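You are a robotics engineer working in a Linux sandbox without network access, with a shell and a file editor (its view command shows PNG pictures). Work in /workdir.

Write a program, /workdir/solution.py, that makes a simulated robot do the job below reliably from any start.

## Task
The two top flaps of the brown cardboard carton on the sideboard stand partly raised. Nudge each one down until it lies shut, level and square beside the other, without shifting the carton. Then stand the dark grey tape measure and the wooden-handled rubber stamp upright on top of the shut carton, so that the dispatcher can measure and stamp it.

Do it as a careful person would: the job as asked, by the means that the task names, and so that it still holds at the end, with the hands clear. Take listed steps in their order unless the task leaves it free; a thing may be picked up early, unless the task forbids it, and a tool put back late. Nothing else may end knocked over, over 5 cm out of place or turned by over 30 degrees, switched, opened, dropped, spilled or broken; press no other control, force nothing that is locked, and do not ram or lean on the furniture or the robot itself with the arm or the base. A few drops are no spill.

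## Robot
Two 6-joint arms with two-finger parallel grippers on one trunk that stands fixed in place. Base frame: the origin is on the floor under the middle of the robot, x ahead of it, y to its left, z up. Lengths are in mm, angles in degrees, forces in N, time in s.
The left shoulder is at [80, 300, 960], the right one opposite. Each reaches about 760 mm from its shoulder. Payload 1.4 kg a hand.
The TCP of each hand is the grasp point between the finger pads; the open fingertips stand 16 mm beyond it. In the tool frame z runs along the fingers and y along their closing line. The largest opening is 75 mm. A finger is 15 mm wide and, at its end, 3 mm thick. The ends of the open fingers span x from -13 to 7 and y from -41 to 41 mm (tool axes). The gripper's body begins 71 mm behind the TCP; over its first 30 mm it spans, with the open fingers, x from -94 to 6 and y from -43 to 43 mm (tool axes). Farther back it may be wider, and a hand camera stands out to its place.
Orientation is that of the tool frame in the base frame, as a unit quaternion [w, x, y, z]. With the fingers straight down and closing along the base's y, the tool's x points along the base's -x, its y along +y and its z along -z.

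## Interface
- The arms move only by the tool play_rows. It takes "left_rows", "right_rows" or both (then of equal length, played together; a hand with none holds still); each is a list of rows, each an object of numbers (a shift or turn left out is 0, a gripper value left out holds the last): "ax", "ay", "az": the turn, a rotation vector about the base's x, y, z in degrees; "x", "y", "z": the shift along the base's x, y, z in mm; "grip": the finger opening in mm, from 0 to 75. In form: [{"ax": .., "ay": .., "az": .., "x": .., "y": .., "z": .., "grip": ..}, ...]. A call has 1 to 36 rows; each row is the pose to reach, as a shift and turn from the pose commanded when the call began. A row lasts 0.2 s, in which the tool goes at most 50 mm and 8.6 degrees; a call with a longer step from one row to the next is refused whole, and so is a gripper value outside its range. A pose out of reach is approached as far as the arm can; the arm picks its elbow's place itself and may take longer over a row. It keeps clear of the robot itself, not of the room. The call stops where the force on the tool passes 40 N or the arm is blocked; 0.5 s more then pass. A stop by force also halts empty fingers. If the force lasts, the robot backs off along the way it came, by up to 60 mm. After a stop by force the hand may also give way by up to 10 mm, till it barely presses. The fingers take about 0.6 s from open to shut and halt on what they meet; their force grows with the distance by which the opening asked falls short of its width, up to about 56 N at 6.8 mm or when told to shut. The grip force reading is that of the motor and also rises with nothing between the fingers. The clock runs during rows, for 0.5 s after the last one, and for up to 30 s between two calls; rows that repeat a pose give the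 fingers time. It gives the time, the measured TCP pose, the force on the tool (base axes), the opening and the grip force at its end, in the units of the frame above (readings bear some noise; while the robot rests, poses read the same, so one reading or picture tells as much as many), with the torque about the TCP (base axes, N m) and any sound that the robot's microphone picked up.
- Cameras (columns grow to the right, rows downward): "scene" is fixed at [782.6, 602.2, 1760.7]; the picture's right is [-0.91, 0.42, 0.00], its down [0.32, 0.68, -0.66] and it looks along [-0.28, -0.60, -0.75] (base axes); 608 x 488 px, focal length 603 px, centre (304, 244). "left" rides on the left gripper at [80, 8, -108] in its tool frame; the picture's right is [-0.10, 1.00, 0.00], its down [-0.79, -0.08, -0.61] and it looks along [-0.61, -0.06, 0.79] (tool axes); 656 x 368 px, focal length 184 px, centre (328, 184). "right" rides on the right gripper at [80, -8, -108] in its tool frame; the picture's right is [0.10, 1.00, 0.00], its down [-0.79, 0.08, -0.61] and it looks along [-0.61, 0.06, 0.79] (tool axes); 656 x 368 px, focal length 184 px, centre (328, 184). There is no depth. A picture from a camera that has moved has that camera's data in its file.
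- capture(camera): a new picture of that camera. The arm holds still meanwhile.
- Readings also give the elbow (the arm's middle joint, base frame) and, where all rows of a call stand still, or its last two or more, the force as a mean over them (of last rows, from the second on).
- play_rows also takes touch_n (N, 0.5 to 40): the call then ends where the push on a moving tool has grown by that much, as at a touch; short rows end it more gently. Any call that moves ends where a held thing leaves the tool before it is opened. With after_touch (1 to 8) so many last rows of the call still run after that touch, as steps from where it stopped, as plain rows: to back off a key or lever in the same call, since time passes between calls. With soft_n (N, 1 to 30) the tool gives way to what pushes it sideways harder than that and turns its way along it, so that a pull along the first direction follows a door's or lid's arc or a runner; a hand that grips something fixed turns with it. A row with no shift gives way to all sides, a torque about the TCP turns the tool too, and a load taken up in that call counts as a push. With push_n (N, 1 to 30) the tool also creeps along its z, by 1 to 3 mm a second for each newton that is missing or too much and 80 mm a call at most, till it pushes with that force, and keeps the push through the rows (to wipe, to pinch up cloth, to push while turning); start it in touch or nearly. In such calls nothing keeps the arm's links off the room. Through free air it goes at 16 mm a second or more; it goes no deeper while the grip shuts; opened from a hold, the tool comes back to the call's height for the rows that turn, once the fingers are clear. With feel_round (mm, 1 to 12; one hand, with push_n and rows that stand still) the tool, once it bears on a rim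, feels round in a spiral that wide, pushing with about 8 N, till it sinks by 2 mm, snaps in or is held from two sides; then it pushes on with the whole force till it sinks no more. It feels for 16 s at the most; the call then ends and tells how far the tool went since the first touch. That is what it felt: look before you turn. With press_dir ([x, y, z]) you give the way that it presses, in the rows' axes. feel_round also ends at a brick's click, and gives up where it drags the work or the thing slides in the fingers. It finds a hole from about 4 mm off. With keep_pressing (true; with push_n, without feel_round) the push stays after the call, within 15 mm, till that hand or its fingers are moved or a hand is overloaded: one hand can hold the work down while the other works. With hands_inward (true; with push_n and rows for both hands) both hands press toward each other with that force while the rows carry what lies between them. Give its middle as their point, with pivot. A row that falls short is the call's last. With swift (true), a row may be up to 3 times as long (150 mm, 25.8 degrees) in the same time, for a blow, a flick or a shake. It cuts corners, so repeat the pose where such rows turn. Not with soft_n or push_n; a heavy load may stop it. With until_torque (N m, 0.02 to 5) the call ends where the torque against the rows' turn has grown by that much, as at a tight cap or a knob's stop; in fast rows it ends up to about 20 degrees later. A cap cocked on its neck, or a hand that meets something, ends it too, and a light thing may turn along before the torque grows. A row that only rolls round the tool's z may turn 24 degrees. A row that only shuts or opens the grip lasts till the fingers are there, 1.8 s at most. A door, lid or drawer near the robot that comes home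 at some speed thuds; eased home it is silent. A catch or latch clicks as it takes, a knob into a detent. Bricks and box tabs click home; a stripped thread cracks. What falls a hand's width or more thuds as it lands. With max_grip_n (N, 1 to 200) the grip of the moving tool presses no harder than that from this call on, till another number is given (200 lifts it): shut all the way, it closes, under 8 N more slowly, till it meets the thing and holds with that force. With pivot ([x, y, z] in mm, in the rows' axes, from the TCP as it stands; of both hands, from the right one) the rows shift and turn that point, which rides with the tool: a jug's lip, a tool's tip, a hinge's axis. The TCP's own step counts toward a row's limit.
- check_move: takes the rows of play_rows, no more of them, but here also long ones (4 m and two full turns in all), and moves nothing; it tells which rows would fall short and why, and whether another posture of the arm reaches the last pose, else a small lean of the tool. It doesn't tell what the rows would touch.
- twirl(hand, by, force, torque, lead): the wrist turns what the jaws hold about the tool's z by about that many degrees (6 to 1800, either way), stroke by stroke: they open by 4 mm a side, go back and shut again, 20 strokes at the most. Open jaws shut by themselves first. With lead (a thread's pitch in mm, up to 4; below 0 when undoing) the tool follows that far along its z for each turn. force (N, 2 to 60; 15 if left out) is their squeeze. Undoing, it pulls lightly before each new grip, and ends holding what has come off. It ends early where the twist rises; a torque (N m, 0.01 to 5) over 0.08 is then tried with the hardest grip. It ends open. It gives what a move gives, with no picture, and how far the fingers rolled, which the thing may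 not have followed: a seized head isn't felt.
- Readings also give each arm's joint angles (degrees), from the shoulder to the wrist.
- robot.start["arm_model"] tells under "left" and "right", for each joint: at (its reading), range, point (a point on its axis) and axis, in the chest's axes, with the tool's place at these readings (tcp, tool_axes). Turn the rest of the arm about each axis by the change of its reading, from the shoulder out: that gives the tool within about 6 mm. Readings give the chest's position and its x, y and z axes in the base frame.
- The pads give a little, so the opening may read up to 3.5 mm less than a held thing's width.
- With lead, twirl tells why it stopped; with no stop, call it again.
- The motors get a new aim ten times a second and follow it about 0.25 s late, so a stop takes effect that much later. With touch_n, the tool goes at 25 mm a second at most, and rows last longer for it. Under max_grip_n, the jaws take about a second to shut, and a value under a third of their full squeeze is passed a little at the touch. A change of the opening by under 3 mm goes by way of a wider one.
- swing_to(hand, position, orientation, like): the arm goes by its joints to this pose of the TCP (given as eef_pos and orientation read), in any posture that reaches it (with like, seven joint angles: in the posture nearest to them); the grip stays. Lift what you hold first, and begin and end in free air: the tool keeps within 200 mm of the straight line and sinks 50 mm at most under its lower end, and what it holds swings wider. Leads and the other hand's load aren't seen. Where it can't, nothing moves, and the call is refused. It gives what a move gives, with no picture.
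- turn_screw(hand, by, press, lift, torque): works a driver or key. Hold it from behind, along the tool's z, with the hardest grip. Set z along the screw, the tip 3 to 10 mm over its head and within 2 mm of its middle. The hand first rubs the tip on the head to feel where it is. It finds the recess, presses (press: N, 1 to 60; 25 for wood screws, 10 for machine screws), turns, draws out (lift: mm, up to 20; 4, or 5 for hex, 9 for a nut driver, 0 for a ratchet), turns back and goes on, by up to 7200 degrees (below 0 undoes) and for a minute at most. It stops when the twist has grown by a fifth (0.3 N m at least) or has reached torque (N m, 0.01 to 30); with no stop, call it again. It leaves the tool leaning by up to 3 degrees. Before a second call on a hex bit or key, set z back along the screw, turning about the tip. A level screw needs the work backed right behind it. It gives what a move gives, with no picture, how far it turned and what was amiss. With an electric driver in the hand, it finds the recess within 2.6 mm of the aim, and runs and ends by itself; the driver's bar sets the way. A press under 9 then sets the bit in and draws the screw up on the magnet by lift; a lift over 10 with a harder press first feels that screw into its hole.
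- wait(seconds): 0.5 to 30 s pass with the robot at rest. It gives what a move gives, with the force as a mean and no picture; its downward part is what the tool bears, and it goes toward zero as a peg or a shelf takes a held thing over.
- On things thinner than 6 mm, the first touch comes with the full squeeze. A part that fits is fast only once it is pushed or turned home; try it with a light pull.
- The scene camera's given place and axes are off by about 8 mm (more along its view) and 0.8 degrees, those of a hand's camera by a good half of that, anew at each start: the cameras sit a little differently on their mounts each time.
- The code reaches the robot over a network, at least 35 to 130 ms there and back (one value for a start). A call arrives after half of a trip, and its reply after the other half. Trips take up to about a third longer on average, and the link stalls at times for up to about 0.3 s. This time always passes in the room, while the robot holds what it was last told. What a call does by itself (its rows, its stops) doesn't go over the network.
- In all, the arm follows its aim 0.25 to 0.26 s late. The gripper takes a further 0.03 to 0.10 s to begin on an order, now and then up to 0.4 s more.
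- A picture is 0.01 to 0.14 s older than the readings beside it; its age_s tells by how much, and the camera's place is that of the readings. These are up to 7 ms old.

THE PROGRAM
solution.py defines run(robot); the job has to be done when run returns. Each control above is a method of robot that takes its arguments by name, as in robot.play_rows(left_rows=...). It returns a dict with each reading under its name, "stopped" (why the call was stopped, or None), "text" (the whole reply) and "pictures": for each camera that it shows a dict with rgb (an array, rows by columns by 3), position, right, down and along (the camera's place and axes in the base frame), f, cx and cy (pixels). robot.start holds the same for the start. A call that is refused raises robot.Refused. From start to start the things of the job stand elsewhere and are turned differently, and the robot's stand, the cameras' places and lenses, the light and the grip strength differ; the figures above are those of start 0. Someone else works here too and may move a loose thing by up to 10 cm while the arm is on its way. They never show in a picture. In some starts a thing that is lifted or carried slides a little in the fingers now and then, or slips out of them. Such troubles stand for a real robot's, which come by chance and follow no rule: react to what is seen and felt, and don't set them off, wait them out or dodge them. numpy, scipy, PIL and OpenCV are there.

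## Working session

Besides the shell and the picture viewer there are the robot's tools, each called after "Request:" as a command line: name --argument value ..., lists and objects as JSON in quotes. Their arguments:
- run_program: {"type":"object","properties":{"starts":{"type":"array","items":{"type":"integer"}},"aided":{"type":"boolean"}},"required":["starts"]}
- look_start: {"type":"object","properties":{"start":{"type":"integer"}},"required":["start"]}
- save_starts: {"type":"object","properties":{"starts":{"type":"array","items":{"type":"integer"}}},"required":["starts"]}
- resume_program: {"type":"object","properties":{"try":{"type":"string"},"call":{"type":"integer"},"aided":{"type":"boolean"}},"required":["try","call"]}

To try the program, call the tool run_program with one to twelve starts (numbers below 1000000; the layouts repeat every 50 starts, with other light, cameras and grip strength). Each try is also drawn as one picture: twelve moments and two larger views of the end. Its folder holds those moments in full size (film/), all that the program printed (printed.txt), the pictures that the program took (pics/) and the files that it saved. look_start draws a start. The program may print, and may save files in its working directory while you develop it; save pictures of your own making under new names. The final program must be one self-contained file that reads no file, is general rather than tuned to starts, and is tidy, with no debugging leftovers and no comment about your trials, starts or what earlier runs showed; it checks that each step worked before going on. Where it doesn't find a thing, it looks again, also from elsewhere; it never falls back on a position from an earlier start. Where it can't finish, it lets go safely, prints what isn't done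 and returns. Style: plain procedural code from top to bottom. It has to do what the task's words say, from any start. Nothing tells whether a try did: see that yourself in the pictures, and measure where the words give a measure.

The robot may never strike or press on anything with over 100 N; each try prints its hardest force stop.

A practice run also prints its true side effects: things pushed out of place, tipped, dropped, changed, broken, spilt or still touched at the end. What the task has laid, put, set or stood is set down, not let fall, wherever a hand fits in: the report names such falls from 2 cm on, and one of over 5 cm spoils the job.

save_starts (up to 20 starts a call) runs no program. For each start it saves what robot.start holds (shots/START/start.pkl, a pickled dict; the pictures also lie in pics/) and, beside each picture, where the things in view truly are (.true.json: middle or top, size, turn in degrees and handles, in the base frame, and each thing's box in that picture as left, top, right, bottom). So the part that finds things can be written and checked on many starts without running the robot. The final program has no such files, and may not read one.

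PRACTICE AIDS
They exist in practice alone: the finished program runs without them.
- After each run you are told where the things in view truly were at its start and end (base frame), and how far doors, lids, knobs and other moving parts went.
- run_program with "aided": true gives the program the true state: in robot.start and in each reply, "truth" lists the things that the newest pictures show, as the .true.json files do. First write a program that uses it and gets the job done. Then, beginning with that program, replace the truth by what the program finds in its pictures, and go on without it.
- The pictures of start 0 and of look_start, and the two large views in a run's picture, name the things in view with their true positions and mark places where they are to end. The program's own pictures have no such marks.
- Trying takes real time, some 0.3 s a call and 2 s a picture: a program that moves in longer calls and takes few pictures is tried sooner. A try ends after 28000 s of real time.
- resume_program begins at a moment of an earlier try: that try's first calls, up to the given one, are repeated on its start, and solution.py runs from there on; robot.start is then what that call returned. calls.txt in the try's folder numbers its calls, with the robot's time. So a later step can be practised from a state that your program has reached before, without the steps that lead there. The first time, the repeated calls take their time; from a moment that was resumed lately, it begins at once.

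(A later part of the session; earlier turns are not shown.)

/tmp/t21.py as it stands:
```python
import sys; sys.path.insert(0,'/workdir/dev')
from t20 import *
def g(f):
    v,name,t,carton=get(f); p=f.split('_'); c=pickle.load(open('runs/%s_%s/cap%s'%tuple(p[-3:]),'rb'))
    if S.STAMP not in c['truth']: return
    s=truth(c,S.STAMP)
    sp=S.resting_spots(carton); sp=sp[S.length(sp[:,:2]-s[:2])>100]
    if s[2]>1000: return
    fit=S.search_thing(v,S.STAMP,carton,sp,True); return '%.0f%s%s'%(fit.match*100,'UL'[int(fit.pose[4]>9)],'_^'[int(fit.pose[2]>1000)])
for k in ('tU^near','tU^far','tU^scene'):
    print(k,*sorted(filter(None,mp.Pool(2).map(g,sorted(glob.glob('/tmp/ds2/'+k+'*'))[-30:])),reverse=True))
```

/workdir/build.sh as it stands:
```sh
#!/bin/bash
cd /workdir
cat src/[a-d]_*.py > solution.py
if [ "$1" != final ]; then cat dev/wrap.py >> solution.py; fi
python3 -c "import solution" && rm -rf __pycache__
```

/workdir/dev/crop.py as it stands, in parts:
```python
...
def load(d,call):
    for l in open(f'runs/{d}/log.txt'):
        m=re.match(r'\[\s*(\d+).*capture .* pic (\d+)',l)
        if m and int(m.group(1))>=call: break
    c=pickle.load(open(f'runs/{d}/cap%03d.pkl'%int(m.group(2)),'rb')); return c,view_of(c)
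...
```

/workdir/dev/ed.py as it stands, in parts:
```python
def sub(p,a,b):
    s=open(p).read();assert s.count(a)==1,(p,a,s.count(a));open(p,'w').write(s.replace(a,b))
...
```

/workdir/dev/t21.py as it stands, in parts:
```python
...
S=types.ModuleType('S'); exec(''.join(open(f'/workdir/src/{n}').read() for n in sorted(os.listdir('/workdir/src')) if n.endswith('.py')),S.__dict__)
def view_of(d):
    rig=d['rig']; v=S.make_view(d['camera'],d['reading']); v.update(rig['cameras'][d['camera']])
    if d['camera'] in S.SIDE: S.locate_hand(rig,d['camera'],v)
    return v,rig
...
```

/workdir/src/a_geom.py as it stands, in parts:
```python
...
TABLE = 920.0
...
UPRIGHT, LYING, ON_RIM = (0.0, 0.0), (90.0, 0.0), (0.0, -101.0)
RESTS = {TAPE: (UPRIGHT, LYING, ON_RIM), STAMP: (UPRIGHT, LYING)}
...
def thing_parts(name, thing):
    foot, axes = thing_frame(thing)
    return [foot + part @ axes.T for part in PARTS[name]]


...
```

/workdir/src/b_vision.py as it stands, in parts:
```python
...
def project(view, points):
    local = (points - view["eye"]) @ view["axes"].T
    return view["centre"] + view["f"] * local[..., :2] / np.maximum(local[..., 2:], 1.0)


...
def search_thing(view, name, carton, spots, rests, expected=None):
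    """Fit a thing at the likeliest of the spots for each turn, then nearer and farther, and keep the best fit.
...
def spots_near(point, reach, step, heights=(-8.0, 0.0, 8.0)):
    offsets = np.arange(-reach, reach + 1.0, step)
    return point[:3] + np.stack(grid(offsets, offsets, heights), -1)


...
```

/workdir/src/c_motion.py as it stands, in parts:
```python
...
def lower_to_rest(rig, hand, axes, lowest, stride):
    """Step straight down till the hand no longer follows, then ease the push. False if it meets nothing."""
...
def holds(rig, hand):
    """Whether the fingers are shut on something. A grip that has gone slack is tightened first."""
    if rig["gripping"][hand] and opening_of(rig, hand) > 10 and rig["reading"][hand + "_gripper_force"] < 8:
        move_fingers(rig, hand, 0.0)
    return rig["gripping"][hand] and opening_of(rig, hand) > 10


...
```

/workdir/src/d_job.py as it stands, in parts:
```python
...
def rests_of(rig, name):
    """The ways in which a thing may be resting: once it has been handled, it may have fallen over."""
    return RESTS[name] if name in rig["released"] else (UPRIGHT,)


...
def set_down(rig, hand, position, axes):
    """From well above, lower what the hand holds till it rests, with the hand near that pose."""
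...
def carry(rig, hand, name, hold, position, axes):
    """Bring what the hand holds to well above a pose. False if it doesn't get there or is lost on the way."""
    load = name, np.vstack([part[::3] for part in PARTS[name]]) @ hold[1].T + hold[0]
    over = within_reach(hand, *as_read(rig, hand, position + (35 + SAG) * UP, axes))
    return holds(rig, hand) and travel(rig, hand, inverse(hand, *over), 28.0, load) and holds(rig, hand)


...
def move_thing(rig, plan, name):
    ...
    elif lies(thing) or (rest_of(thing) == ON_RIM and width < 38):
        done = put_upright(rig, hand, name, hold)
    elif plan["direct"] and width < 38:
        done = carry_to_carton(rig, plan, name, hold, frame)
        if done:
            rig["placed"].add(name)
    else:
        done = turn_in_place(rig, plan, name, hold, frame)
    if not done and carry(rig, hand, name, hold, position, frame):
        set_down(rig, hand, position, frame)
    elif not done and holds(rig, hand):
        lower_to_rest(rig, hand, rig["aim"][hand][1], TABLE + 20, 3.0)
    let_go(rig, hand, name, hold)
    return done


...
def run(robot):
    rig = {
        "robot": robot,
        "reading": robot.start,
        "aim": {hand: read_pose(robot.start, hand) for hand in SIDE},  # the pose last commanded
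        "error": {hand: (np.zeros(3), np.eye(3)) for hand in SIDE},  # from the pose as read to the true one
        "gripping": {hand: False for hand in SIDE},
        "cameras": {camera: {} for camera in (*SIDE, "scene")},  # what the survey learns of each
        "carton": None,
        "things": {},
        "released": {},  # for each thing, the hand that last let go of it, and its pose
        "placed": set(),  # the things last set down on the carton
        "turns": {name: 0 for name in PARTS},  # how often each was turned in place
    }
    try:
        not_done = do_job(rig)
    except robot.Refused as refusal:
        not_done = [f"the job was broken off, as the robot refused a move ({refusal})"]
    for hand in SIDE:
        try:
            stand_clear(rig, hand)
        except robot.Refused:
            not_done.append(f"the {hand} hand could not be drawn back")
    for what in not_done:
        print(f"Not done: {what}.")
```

View /tmp/m.png

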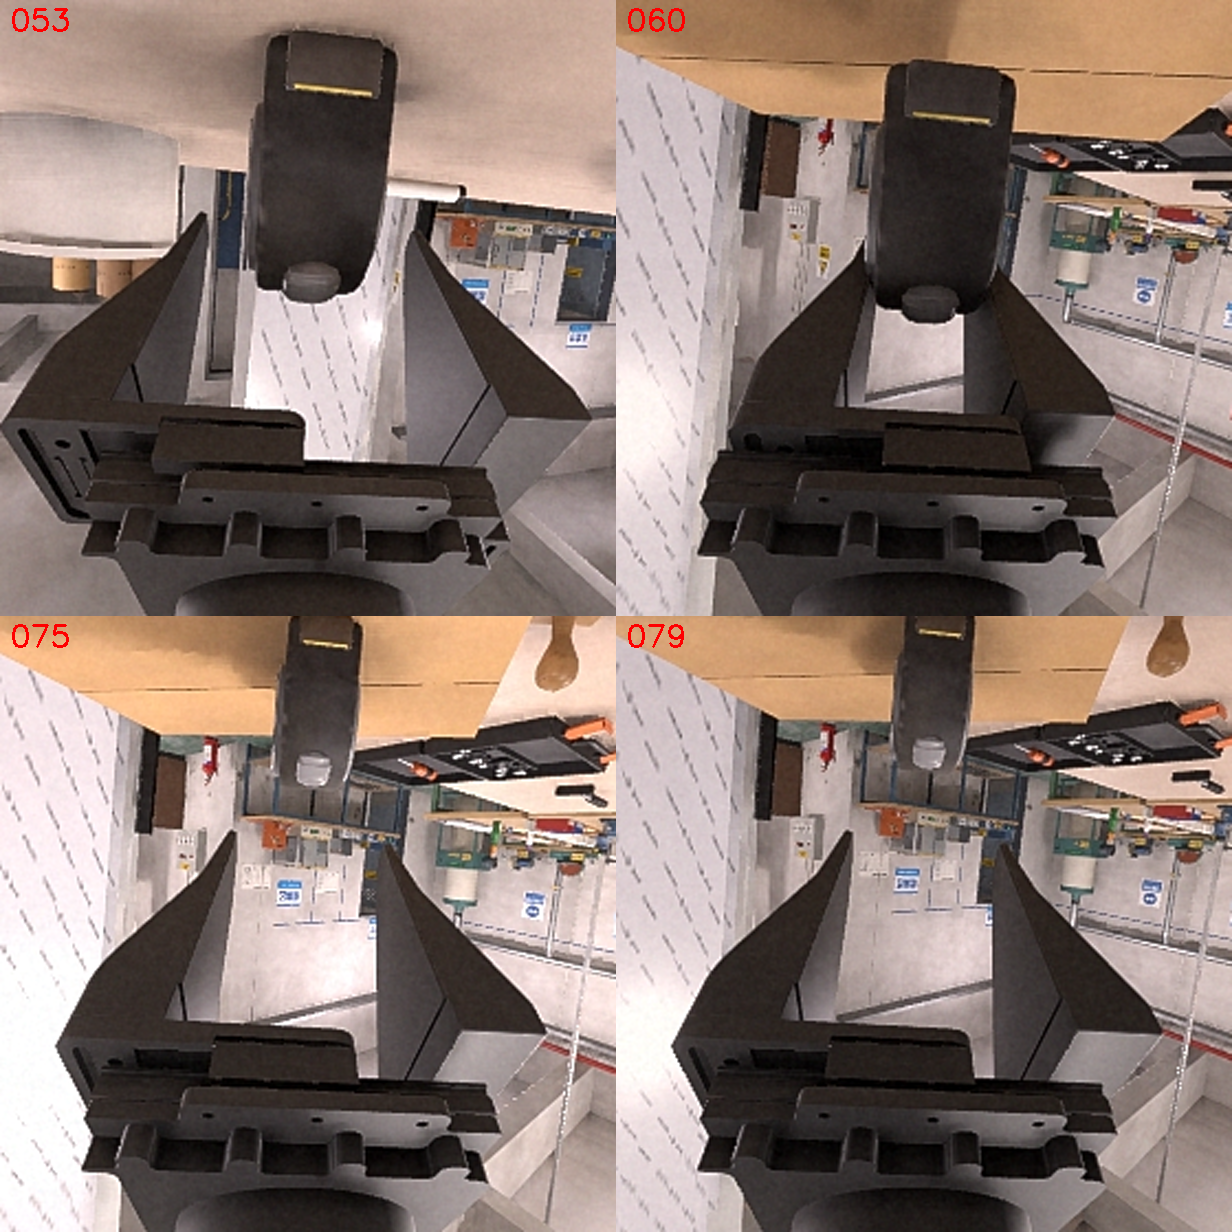

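```bash
cd /workdir && cat dev/wrap.py && ls dev && python3 -c "
import pickle
d=pickle.load(open('runs/024_start4015/cap015.pkl','rb'))
print(type(d), d.keys() if isinstance(d,dict) else len(d))
for k,v in d.items(): print(k, type(v), v.keys() if isinstance(v,dict) else '')
"
```

```text
# ================= development logging (not part of the final program)
import time as _time, traceback as _tb, pickle as _pk
np.set_printoptions(precision=1, suppress=True, linewidth=200)
_S = {"depth": 0, "n": 0, "truth": {}, "log": None, "clock": 0, "npic": 0}
def _w(*a):
    _S["log"].write("[%3d %5.1f] " % (_S["n"], _S["clock"]) + "  " * _S["depth"] + " ".join(str(x) for x in a) + "\n"); _S["log"].flush()
def _short(r):
    if isinstance(r, dict):
        return "{" + " ".join(f"{k}={_short(v)}" for k, v in r.items() if k not in ("rgb", "ground", "free", "colour", "axes", "centre", "f", "pivot", "eye", "robot", "reading")) + "}"
    if isinstance(r, np.ndarray):
        if r.shape == (3, 3): return "R" + str(rotvec(r)) if np.trace(r) > 2.5 else "A(h%.0f t%.0f r%.0f)" % (np.degrees(np.arctan2(r[1, 2], r[0, 2])), np.degrees(np.arccos(-r[2, 2])), np.degrees(np.arctan2(r[2,1],-r[2,0])))
        return str(r) if r.size <= 8 else "arr" + str(r.shape)
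    if isinstance(r, (tuple, list)): return "(" + ", ".join(_short(x) for x in r[:6]) + ")"
    if isinstance(r, (float, np.floating)): return "%.2f" % r
    return str(r)
class _Robot:
    def __init__(s, r): s.r = r; s.start = r.start; s.Refused = r.Refused; s.note(r.start)
    def note(s, out):
        for t in out.get("truth") or []:
            _S["truth"][t["name"]] = t
        _S["clock"] = out.get("clock", _S["clock"])
    def __getattr__(s, name):
        f = getattr(s.r, name)
        def g(**k):
            out = f(**k); _S["n"] += 1; s.note(out)
            if name == "play_rows":
                for h in SIDE:
                    if h + "_rows" in k:
                        _w(".", h[0], len(k[h + "_rows"]), "->", np.array(out[h + "_eef_pos"]), _short(read_pose(out, h)[1]), "F", np.array(out[h + "_contact_force"]), "T", out[h+"_ft_torque"], "o", out[h + "_opening"], "g", out[h + "_gripper_force"], ("STOP " + str(out["stopped"])) if out["stopped"] else "", [l for l in out["text"].splitlines() if "sound" in l.lower() or "hear" in l.lower()] or "", _held(out, h))
                _S["last"] = out
            elif name == "capture":
                _S["npic"] += 1
                _w("capture", k, "pic", _S["npic"])
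                _pk.dump({"camera": k["camera"], "reading": {**_S.get("last", s.start), "pictures": out["pictures"]}, "truth": dict(_S["truth"]), "rig": {a: b for a, b in _S.get("rig", {}).items() if a not in ("robot", "reading")}}, open("cap%03d.pkl" % _S["npic"], "wb"))
            return out
        return g
def _held(out, h):
    p, R = read_pose(out, h)
    for n in (TAPE, STAMP):
        t = _S["truth"].get(n)
        if t and out[h + "_opening"] < 45 and length(np.array(t["centre"]) - p) < 70:
            return "HELD %s z%d t%s" % (((np.array(t["centre"]) - p) @ R).round(), t["centre"][2], t.get("tilt"))
    return str([_S["truth"][n].get("now") for n in _S["truth"] if "flap" in n] or "") if _S.get("rig") and _S["rig"]["carton"] is not None and _S["rig"]["carton"][4:].max() > 6 else ""
def _truth():
    T = _S["truth"]; o = []
    for n in ("untaped carton", TAPE, STAMP):
        if n in T: o.append("%s %s y%.0f t%s" % (n.split()[-1], np.array(T[n]["centre"]), T[n].get("yaw", 0), T[n].get("tilt")))
    o += [str(T[n].get("now")) for n in T if "flap" in n]
    return " | ".join(o)
def _logged(name, state):
    f = globals()[name]
    def g(*a, **k):
        rig = a[0] if isinstance(a[0], dict) and "aim" in a[0] else None
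        if rig: _S["rig"] = rig
        _w(name, *[_short(x) for x in a[1:]]); _S["depth"] += 1; t = _time.process_time()
        try: r = f(*a, **k)
        finally: _S["depth"] -= 1
        if name == "look" and a[1] in SIDE: _w("error", _short(rig["error"][a[1]]))
        _w(name, "=>", _short(r), "cpu %.1f" % (_time.process_time() - t))
        if state and rig:
            _w("   BELIEF", _short(rig["carton"]), _short(rig["things"]))
            if _S["truth"]: _w("   TRUTH ", _truth())
        return r
    globals()[name] = g
for _n in "survey check_carton find_near find_in find_anew let_go check_hold".split():
    if _n in globals(): _logged(_n, True)
for _n in "search_thing search_carton fit_flaps plan_nudge nudge_flap plan_grasp approach set_down turn_in_place put_upright carry_to_carton stand_on_carton lower_to_rest park travel trim move_fingers raise_hand move_thing look drag_thing plan_drag".split():
    if _n in globals(): _logged(_n, False)
_run = run
def run(robot):
    _S["log"] = open("log.txt", "w"); _S["truth"] = {}; _S["n"] = 0; _S["npic"] = 0
    try: _run(_Robot(robot))
    except Exception:
        _w(_tb.format_exc()); print(_tb.format_exc()[-600:])
    print("clock %.0f calls %d" % (_S["clock"], _S["n"]))
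avg.py
brief.sh
col.py
common.py
crop.py
data.py
ds.py
ds2.py
e.py
ed.py
exp1.py
exp2.py
exp3.py
g.png
g1.png
geo.py
grid.py
grips.py
head.py
held.py
inject.py
kin.py
kin0.py
lg.sh
lib.py
m0.png
m12.png
m18.png
m24.png
m30.png
m36.png
m6.png
man.py
mont.py
rect.py
resume.py
sim.py
st.py
sum.py
t1.py
t10.py
t11.py
t12.py
t13.py
t14.py
t15.py
t16.py
t17.py
t18.py
t2.py
t20.py
t21.py
t22.py
t3.py
t4.py
t5.py
t6.py
t7.py
t8.py
t8s.txt
t8t.txt
t9.py
tab.py
vis0.py
wrap.py
<class 'dict'> dict_keys(['camera', 'reading', 'truth', 'rig'])
camera <class 'str'> 
reading <class 'dict'> dict_keys(['stopped', 'text', 'clock', 'left_eef_pos', 'left_orientation', 'left_contact_force', 'left_ft_torque', 'left_opening', 'left_gripper_force', 'left_joint angles', 'left_elbow', 'right_eef_pos', 'right_orientation', 'right_contact_force', 'right_ft_torque', 'right_opening', 'right_gripper_force', 'right_joint angles', 'right_elbow', "right joints allow a turn about the tool's z of", 'chest position', 'chest axes', 'pictures'])
truth <class 'dict'> dict_keys([])
rig <class 'dict'> dict_keys(['aim', 'error', 'gripping', 'cameras', 'carton', 'things', 'released', 'placed', 'turns'])
```

```bash
cd /workdir && cat dev/t22.py | head -60; cat dev/ed.py; grep -l -- "-101" runs/*/log.txt | wc -l; for f in runs/*/log.txt; do n=$(grep -c "BELIEF.*-101" $f); [ $n -gt 0 ] && echo $f $n; done; nproc
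```

```text
import os; os.environ['OMP_NUM_THREADS']='1'
from t21 import *
import multiprocessing as mp
def one(f):
    d=pickle.load(open(f,'rb')); t=d['truth'].get('tape measure')
    if not t or d['rig'].get('carton') is None or 'eye' not in d['rig']['cameras']['scene']: return
    c=np.array(t['centre']); z=920 if c[2]<1000 else 1050
    if min(d['reading'][h+'_opening'] for h in S.SIDE)<45 or max(d['reading'][h+'_gripper_force'] for h in S.SIDE)>8: return
    v,rig=view_of(d); p=S.project(v,c)
    if S.sample(v['free'],p[None])[0]<0.9 or S.depth_of(v,c)<60: return
    fits=[S.search_thing(v,S.TAPE,rig['carton'],S.spots_near(np.r_[c[:2],z],16,4),[r]) for r in (S.UPRIGHT,S.LYING,S.ON_RIM)]
    kind='scene' if d['camera']=='scene' else 'near' if S.length(c-v['eye'])<230 else 'far'
    return f[-15:-4],kind,0 if t['tilt']<10 else 1 if t['tilt']<95 else 2,[x.match for x in fits],[x.support for x in fits],[x.pose[3] for x in fits],t['yaw'],z
fs=[f for r in '3204 3207 3232 3210 3222 3227 3229 3223 3219'.split() for f in sorted(glob.glob(f'/workdir/runs/017_start{r}/cap*.pkl'))[8:]]
R=[r for r in mp.Pool(2).map(one,fs,4) if r]; pickle.dump(R,open('/tmp/rim.pkl','wb'))
for true in (0,2):
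    for kind in ('scene','far','near'):
        x=[r for r in R if r[1]==kind and r[2]==true and max(r[3])>0.45]
        print(true,kind,len(x),'match rim-up x100',sorted(round(100*(r[3][2]-r[3][0])) for r in x))
x=[r for r in R if r[2]==2 and r[3][2]>0.5]; print([(r[0][:4],r[1][0],round(S.wrap(r[5][2]-r[6]))) for r in x])
def sub(p,a,b):
    s=open(p).read();assert s.count(a)==1,(p,a,s.count(a));open(p,'w').write(s.replace(a,b))
def between(p,a,b,new):
    s=open(p).read();i=s.index(a);j=s.index(b,i) if b else len(s);open(p,'w').write(s[:i]+new+s[j:])
A,B,C,D=['/workdir/src/'+n for n in('a_geom.py','b_vision.py','c_motion.py','d_job.py')]
45
runs/009_start25/log.txt 7
runs/018_start3204/log.txt 3
runs/019_start3204/log.txt 86
runs/020_start3232/log.txt 85
runs/021_start3204/log.txt 7
runs/022_start3232/log.txt 7
runs/024_start4015/log.txt 5
2
```

```bash
cd /workdir && cat dev/t21.py | head -40; cat > dev/t23.py <<'EOF'
import os; os.environ['OMP_NUM_THREADS']='1'
from t21 import *
import cv2
ims=[]
for n in (15,17,18):
    d=pickle.load(open(f'/workdir/runs/024_start4015/cap{n:03d}.pkl','rb'))
    v,rig=view_of(d)
    e=rig['things'][S.TAPE]; print(n,'expected',e)
    e=np.r_[538,60,1050,37,0,0] if n>15 else e
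    row=[]
    for r in (S.UPRIGHT,S.ON_RIM):
        f=S.search_thing(v,S.TAPE,rig['carton'],S.spots_near(e,40,4),[r],np.r_[e[:4],r])
        print('  ',r,f.pose,round(f.match,2),round(f.support))
        im=cv2.resize(v['rgb'][:,:,::-1],None,fx=4,fy=4,interpolation=cv2.INTER_CUBIC)
        P=S.project(v,np.vstack(S.thing_parts(S.TAPE,f.pose)))
        cv2.polylines(im,[cv2.convexHull(((P+0.5)*4-0.5).round().astype(np.int32))],True,(0,255,0),1)
        c=((P.mean(0)+.5)*4).astype(int)
        row.append(im[max(c[1]-250,0):max(c[1]-250,0)+500,c[0]-200:c[0]+200])
    ims.append(np.vstack(row))
cv2.imwrite('/tmp/m.png',np.hstack(ims))
EOF
cd dev && python3 t23.py
```

```text
import sys,os,glob,pickle,types,numpy as np,cv2
np.set_printoptions(precision=2,suppress=True,linewidth=200)
S=types.ModuleType('S'); exec(''.join(open(f'/workdir/src/{n}').read() for n in sorted(os.listdir('/workdir/src')) if n.endswith('.py')),S.__dict__)
def view_of(d):
    rig=d['rig']; v=S.make_view(d['camera'],d['reading']); v.update(rig['cameras'][d['camera']])
    if d['camera'] in S.SIDE: S.locate_hand(rig,d['camera'],v)
    return v,rig
if __name__=='__main__':
    tiles=[]
    for run,caps in (('017_start3204',range(14,26)),('017_start3232',range(14,26))):
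        for k in caps:
            d=pickle.load(open(f'/workdir/runs/{run}/cap{k:03d}.pkl','rb')); t=d['truth']['tape measure']
            if t['tilt']<95 or t['centre'][2]>960: continue
            v,rig=view_of(d); c=np.array(t['centre']); p=S.project(v,c); dep=S.depth_of(v,c); r=70*v['f']/dep
            M=np.array([[r/80,0,p[0]-r],[0,r/80,p[1]-r]]); im=cv2.warpAffine(v['rgb'],M,(160,160),flags=cv2.WARP_INVERSE_MAP|cv2.INTER_CUBIC)
            if d['camera']!='scene': im=im[::-1,::-1]
            im=(255*(im/255.)**0.6).astype(np.uint8); cv2.putText(im,f"{k}{d['camera'][0]}",(2,12),0,.45,(255,255,0)); tiles.append(im)
    tiles+=[0*tiles[0]]*(-len(tiles)%8); cv2.imwrite('/tmp/a.png',np.vstack([np.hstack(tiles[i:i+8]) for i in range(0,len(tiles),8)])[...,::-1])
15 expected [ 536.67   60.02 1047.85   37.      0.      0.  ]
   (0.0, 0.0) [ 532.39   56.1  1053.56   33.1    -0.     -0.  ] 0.57 11
   (0.0, -101.0) [ 527.21   53.61 1053.66   37.46    0.   -101.  ] 0.66 22
17 expected [ 527.01   53.15 1053.88   36.9     0.   -101.  ]
   (0.0, 0.0) [ 532.69   56.32 1053.5    32.78   -0.      0.  ] 0.62 17
   (0.0, -101.0) [ 533.3    56.42 1060.51  213.32   -0.   -101.  ] 0.65 21
18 expected [ 522.4    48.98 1057.38   35.69    0.   -101.  ]
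   (0.0, 0.0) [ 536.3    58.69 1058.41   31.12    0.      0.  ] 0.69 24
   (0.0, -101.0) [ 532.     59.48 1048.24   40.14    0.   -101.  ] 0.72 30
```

View /tmp/m.png

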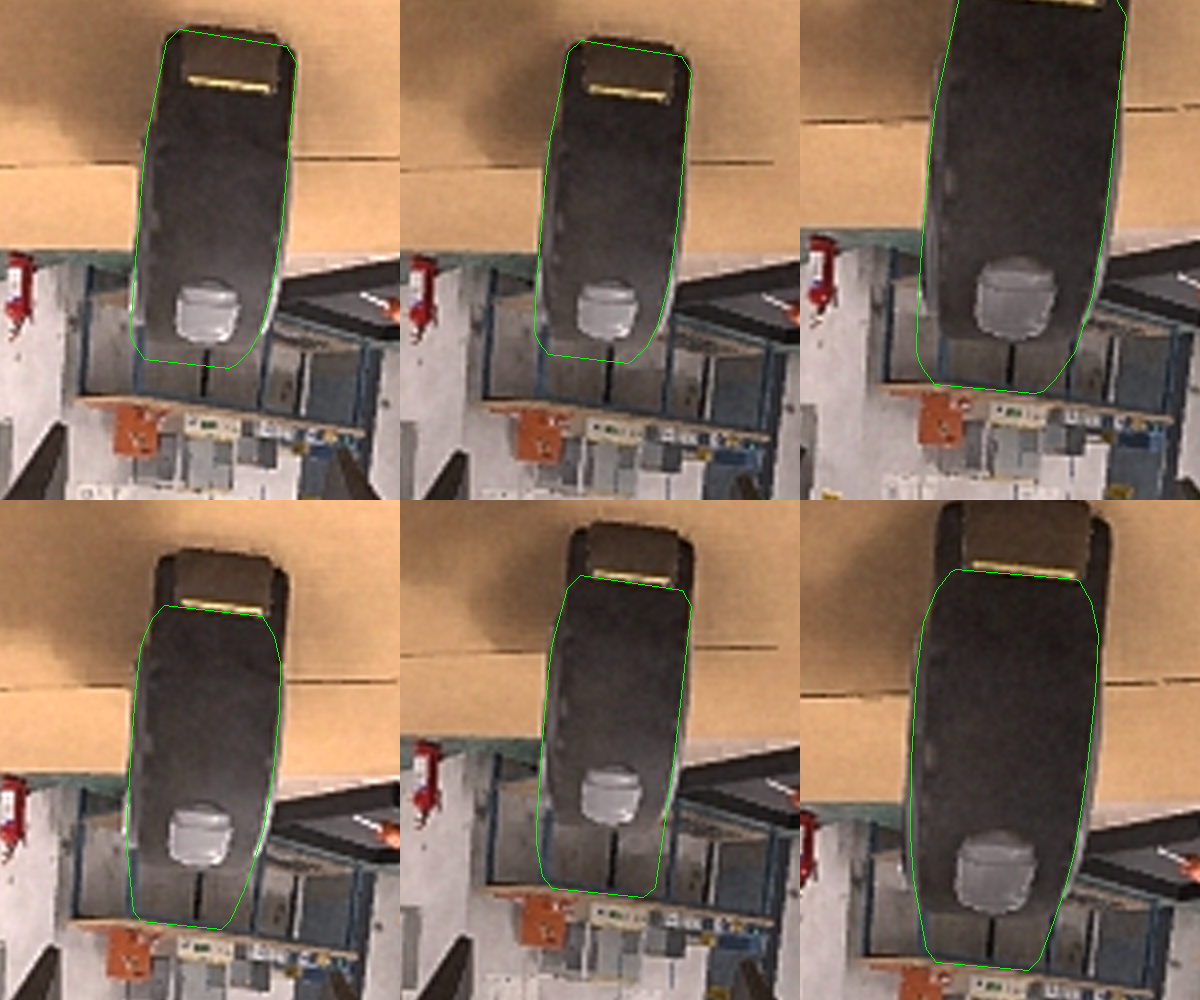

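```bash
cd /workdir && python3 - <<'EOF'
import sys; sys.path.insert(0,'dev')
from ed import *
sub(D,'''    """The ways in which a thing may be resting: once it has been handled, it may have fallen over."""
    return RESTS[name] if name in rig["released"] else (UPRIGHT,)
''','''    """The ways in which a thing may be resting. Once handled it may have toppled; only a fall rolls it over."""
    if name in rig["lost"]:
        return RESTS[name]
    return (UPRIGHT, LYING) if name in rig["released"] else (UPRIGHT,)
''')
sub(D,'''    if not done and carry(rig, hand, name, hold, position, frame):
        set_down(rig, hand, position, frame)
    elif not done and holds(rig, hand):
        lower_to_rest(rig, hand, rig["aim"][hand][1], TABLE + 20, 3.0)
''','''    if not done:
        rig["lost"].add(name)
        if carry(rig, hand, name, hold, position, frame):
            set_down(rig, hand, position, frame)
        elif holds(rig, hand):
            lower_to_rest(rig, hand, rig["aim"][hand][1], TABLE + 20, 3.0)
''')
sub(D,'''        "placed": set(),  # the things last set down on the carton
''','''        "placed": set(),  # the things last set down on the carton
        "lost": set(),  # the things that may have fallen from the fingers
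''')
EOF
for r in 012 013 014 015 017 024; do echo $r $(cat runs/${r}_*/log.txt 2>/dev/null| grep -c "look => .*sees_carton=True") $(cat runs/${r}_*/log.txt 2>/dev/null | grep -c "look => .*sees_carton=False"); done; grep -n "look => .*sees_carton=False" runs/024*/log.txt runs/015*/log.txt runs/014*/log.txt | cut -c1-150
```

```text
012 189 26
013 168 10
014 347 25
015 306 16
017 288 29
024 166 17
runs/024_start4011/log.txt:169:[ 37  80.1]       look => {skew=R[-1.9  1.9 -1.4] sees_carton=False} cpu 0.1
runs/024_start4011/log.txt:189:[ 39  85.6]       look => {skew=R[-1.1  1.6 -1.7] sees_carton=False} cpu 0.1
runs/024_start4012/log.txt:330:[ 61 142.5]       look => {skew=R[0.2 0.5 8.9] sees_carton=False} cpu 0.1
runs/024_start4012/log.txt:510:[109 218.1]     look => {skew=R[-0.4  1.4 -0.1] sees_carton=False} cpu 0.1
runs/024_start4013/log.txt:82:[  8  24.8]   look => {skew=R[-2.4 -2.6 -0.5] sees_carton=False} cpu 0.2
runs/024_start4015/log.txt:591:[142 260.6]     look => {skew=R[-2.2  3.7  0.3] sees_carton=False} cpu 0.2
runs/024_start4015/log.txt:673:[156 289.2]       look => {skew=R[-4.3  3.7  0.7] sees_carton=False} cpu 0.1
runs/024_start4018/log.txt:360:[ 70 129.9]       look => {skew=R[ 6.3  7.5 -1. ] sees_carton=False} cpu 0.2
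runs/024_start4018/log.txt:396:[ 80 143.0]     look => {skew=R[ 5.2  4.5 -0.7] sees_carton=False} cpu 0.1
runs/024_start4030/log.txt:84:[ 10  27.9]   look => {skew=R[-0.9  6.4  5.1] sees_carton=False} cpu 0.2
runs/024_start4030/log.txt:229:[ 47  98.2]       look => {skew=R[-1.3  8.5 -1. ] sees_carton=False} cpu 0.2
runs/024_start4030/log.txt:262:[ 58 111.4]     look => {skew=R[-0.8  7.8 -0.5] sees_carton=False} cpu 0.2
runs/024_start4033/log.txt:82:[  8  22.9]   look => {skew=R[-3.6  0.4  3.2] sees_carton=False} cpu 0.2
runs/024_start4034/log.txt:82:[  8  25.2]   look => {skew=R[-1.3 -4.5  0.3] sees_carton=False} cpu 0.2
runs/024_start4034/log.txt:180:[ 40  92.0]       look => {skew=R[-2.   1.9 -1.2] sees_carton=False} cpu 0.1
runs/024_start4034/log.txt:200:[ 42  95.2]       look => {skew=R[-1.6  1.9 -0.3] sees_carton=False} cpu 0.1
runs/024_start4034/log.txt:214:[ 44  97.7]       look => {skew=R[-1.2  1.9 -0.6] sees_carton=False} cpu 0.1
runs/015_start3100/log.txt:204:[ 41  81.3]       look => {skew=R[ 1.8  1.7 -0.4] sees_carton=False} cpu 0.1
runs/015_start3100/log.txt:219:[ 43  83.6]       look => {skew=R[ 1.8  1.7 -0.1] sees_carton=False} cpu 0.1
runs/015_start3102/log.txt:214:[ 42  81.8]       look => {skew=R[ 0.9  1.7 -3. ] sees_carton=False} cpu 0.1
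runs/015_start3102/log.txt:285:[ 59 106.2]       look => {skew=R[-0.1 -0.8 -2.5] sees_carton=False} cpu 0.1
runs/015_start3102/log.txt:308:[ 63 111.9]       look => {skew=R[-0.5 -0.6 -2.5] sees_carton=False} cpu 0.0
runs/015_start3102/log.txt:325:[ 67 116.1]       look => {skew=R[-0.1 -0.2 -2.7] sees_carton=False} cpu 0.0
runs/015_start3103/log.txt:360:[ 60 116.1]       look => {skew=R[ 0.7  1.1 -2.4] sees_carton=False} cpu 0.1
runs/015_start3103/log.txt:385:[ 64 121.7]       look => {skew=R[ 0.7  1.  -2.3] sees_carton=False} cpu 0.1
runs/015_start3103/log.txt:401:[ 67 125.5]       look => {skew=R[ 0.6  1.  -2.3] sees_carton=False} cpu 0.1
runs/015_start3103/log.txt:500:[ 91 157.6]       look => {skew=R[ 0.7  1.  -2.4] sees_carton=False} cpu 0.1
runs/015_start3103/log.txt:516:[ 94 160.8]       look => {skew=R[ 0.8  1.1 -2.4] sees_carton=False} cpu 0.1
runs/015_start3103/log.txt:732:[138 233.2]     look => {skew=R[-1.7 -0.5 -1.5] sees_carton=False} cpu 0.0
runs/015_start3103/log.txt:844:[162 269.4]     look => {skew=R[-1.2 -1.5 -0.6] sees_carton=False} cpu 0.2
runs/015_start3111/log.txt:217:[ 41  81.2]       look => {skew=R[-1.4  2.  -1.5] sees_carton=False} cpu 0.1
runs/015_start3111/log.txt:524:[ 94 170.0]       look => {skew=R[2.4 5.5 1.5] sees_carton=False} cpu 0.1
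runs/015_start3114/log.txt:2151:[392 656.2]     look => {skew=R[ 2.3 -2.8 -0.3] sees_carton=False} cpu 0.2
runs/014_start3000/log.txt:199:[ 40  79.5]       look => {skew=R[ 1.3  1.6 -0.6] sees_carton=False} cpu 0.1
runs/014_start3000/log.txt:215:[ 43  82.8]       look => {skew=R[ 1.3  1.5 -0.5] sees_carton=False} cpu 0.1
runs/014_start3000/log.txt:371:[ 68 129.3]       look => {skew=R[ 1.1  1.6 -0.2] sees_carton=False} cpu 0.1
runs/014_start3000/log.txt:388:[ 72 134.0]       look => {skew=R[1.3 1.8 0.1] sees_carton=False} cpu 0.1
runs/014_start3012/log.txt:196:[ 37  77.4]       look => {skew=R[-0.2  1.9  7.5] sees_carton=False} cpu 0.1
runs/014_start3012/log.txt:515:[105 193.0]       look => {skew=R[-2.5 -7.4  0.5] sees_carton=False} cpu 0.1
runs/014_start3013/log.txt:215:[ 43  86.2]       look => {skew=R[-1.6 -3.9 -3.1] sees_carton=False} cpu 0.1
runs/014_start3013/log.txt:530:[109 197.3]     look => {skew=R[ 1.1  3.7 -2.1] sees_carton=False} cpu 0.1
runs/014_start3013/log.txt:598:[119 216.4]       look => {skew=R[ 0.3 -0.6 -2.9] sees_carton=False} cpu 0.1
runs/014_start3013/log.txt:645:[134 245.8]     look => {skew=R[-0.7 -1.7 -2.1] sees_carton=False} cpu 0.2
runs/014_start3015/log.txt:185:[ 37  79.7]       look => {skew=R[-1.3  3.9 -0.1] sees_carton=False} cpu 0.1
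runs/014_start3015/log.txt:245:[ 48  97.0]       look => {skew=R[-5.5  5.   0.3] sees_carton=False} cpu 0.2
runs/014_start3018/log.txt:132:[ 23  47.5]   look => {skew=R[ 3.8  4.5 -1.6] sees_carton=False} cpu 0.2
runs/014_start3018/log.txt:539:[ 98 164.0]       look => {skew=R[ 5.6  6.  -2.3] sees_carton=False} cpu 0.2
runs/014_start3020/log.txt:536:[107 190.1]     look => {skew=R[-1.   4.  -3.9] sees_carton=False} cpu 0.0
runs/014_start3022/log.txt:171:[ 35  73.7]       look => {skew=R[ 1.2  0.2 -1.3] sees_carton=False} cpu 0.0
runs/014_start3022/log.txt:193:[ 38  77.9]       look => {skew=R[ 1.  0. -1.] sees_carton=False} cpu 0.0
runs/014_start3022/log.txt:208:[ 40  80.1]       look => {skew=R[ 1.2  0.2 -1. ] sees_carton=False} cpu 0.0
runs/014_start3024/log.txt:176:[ 36  74.0]       look => {skew=R[0.3 0.9 0.7] sees_carton=False} cpu 0.1
runs/014_start3024/log.txt:197:[ 38  76.6]       look => {skew=R[0.3 0.8 0.8] sees_carton=False} cpu 0.1
runs/014_start3024/log.txt:212:[ 40  78.6]       look => {skew=R[0.3 1.1 1.1] sees_carton=False} cpu 0.0
runs/014_start3030/log.txt:84:[ 10  23.8]   look => {skew=R[-2.2  7.9 -1.1] sees_carton=False} cpu 0.2
runs/014_start3030/log.txt:235:[ 46  93.7]       look => {skew=R[-2.4  5.5 -0.7] sees_carton=False} cpu 0.2
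runs/014_start3030/log.txt:269:[ 56 106.5]     look => {skew=R[-1.2  8.4  0.2] sees_carton=False} cpu 0.2
runs/014_start3030/log.txt:499:[ 90 172.4]       look => {skew=R[-2.1 -1.3  7.2] sees_carton=False} cpu 0.2
```

```bash
cd /workdir && ./build.sh && grep -n '"lost"' solution.py
```

```text
876:    if name in rig["lost"]:
1285:        rig["lost"].add(name)
1408:        "lost": set(),  # the things that may have fallen from the fingers
```

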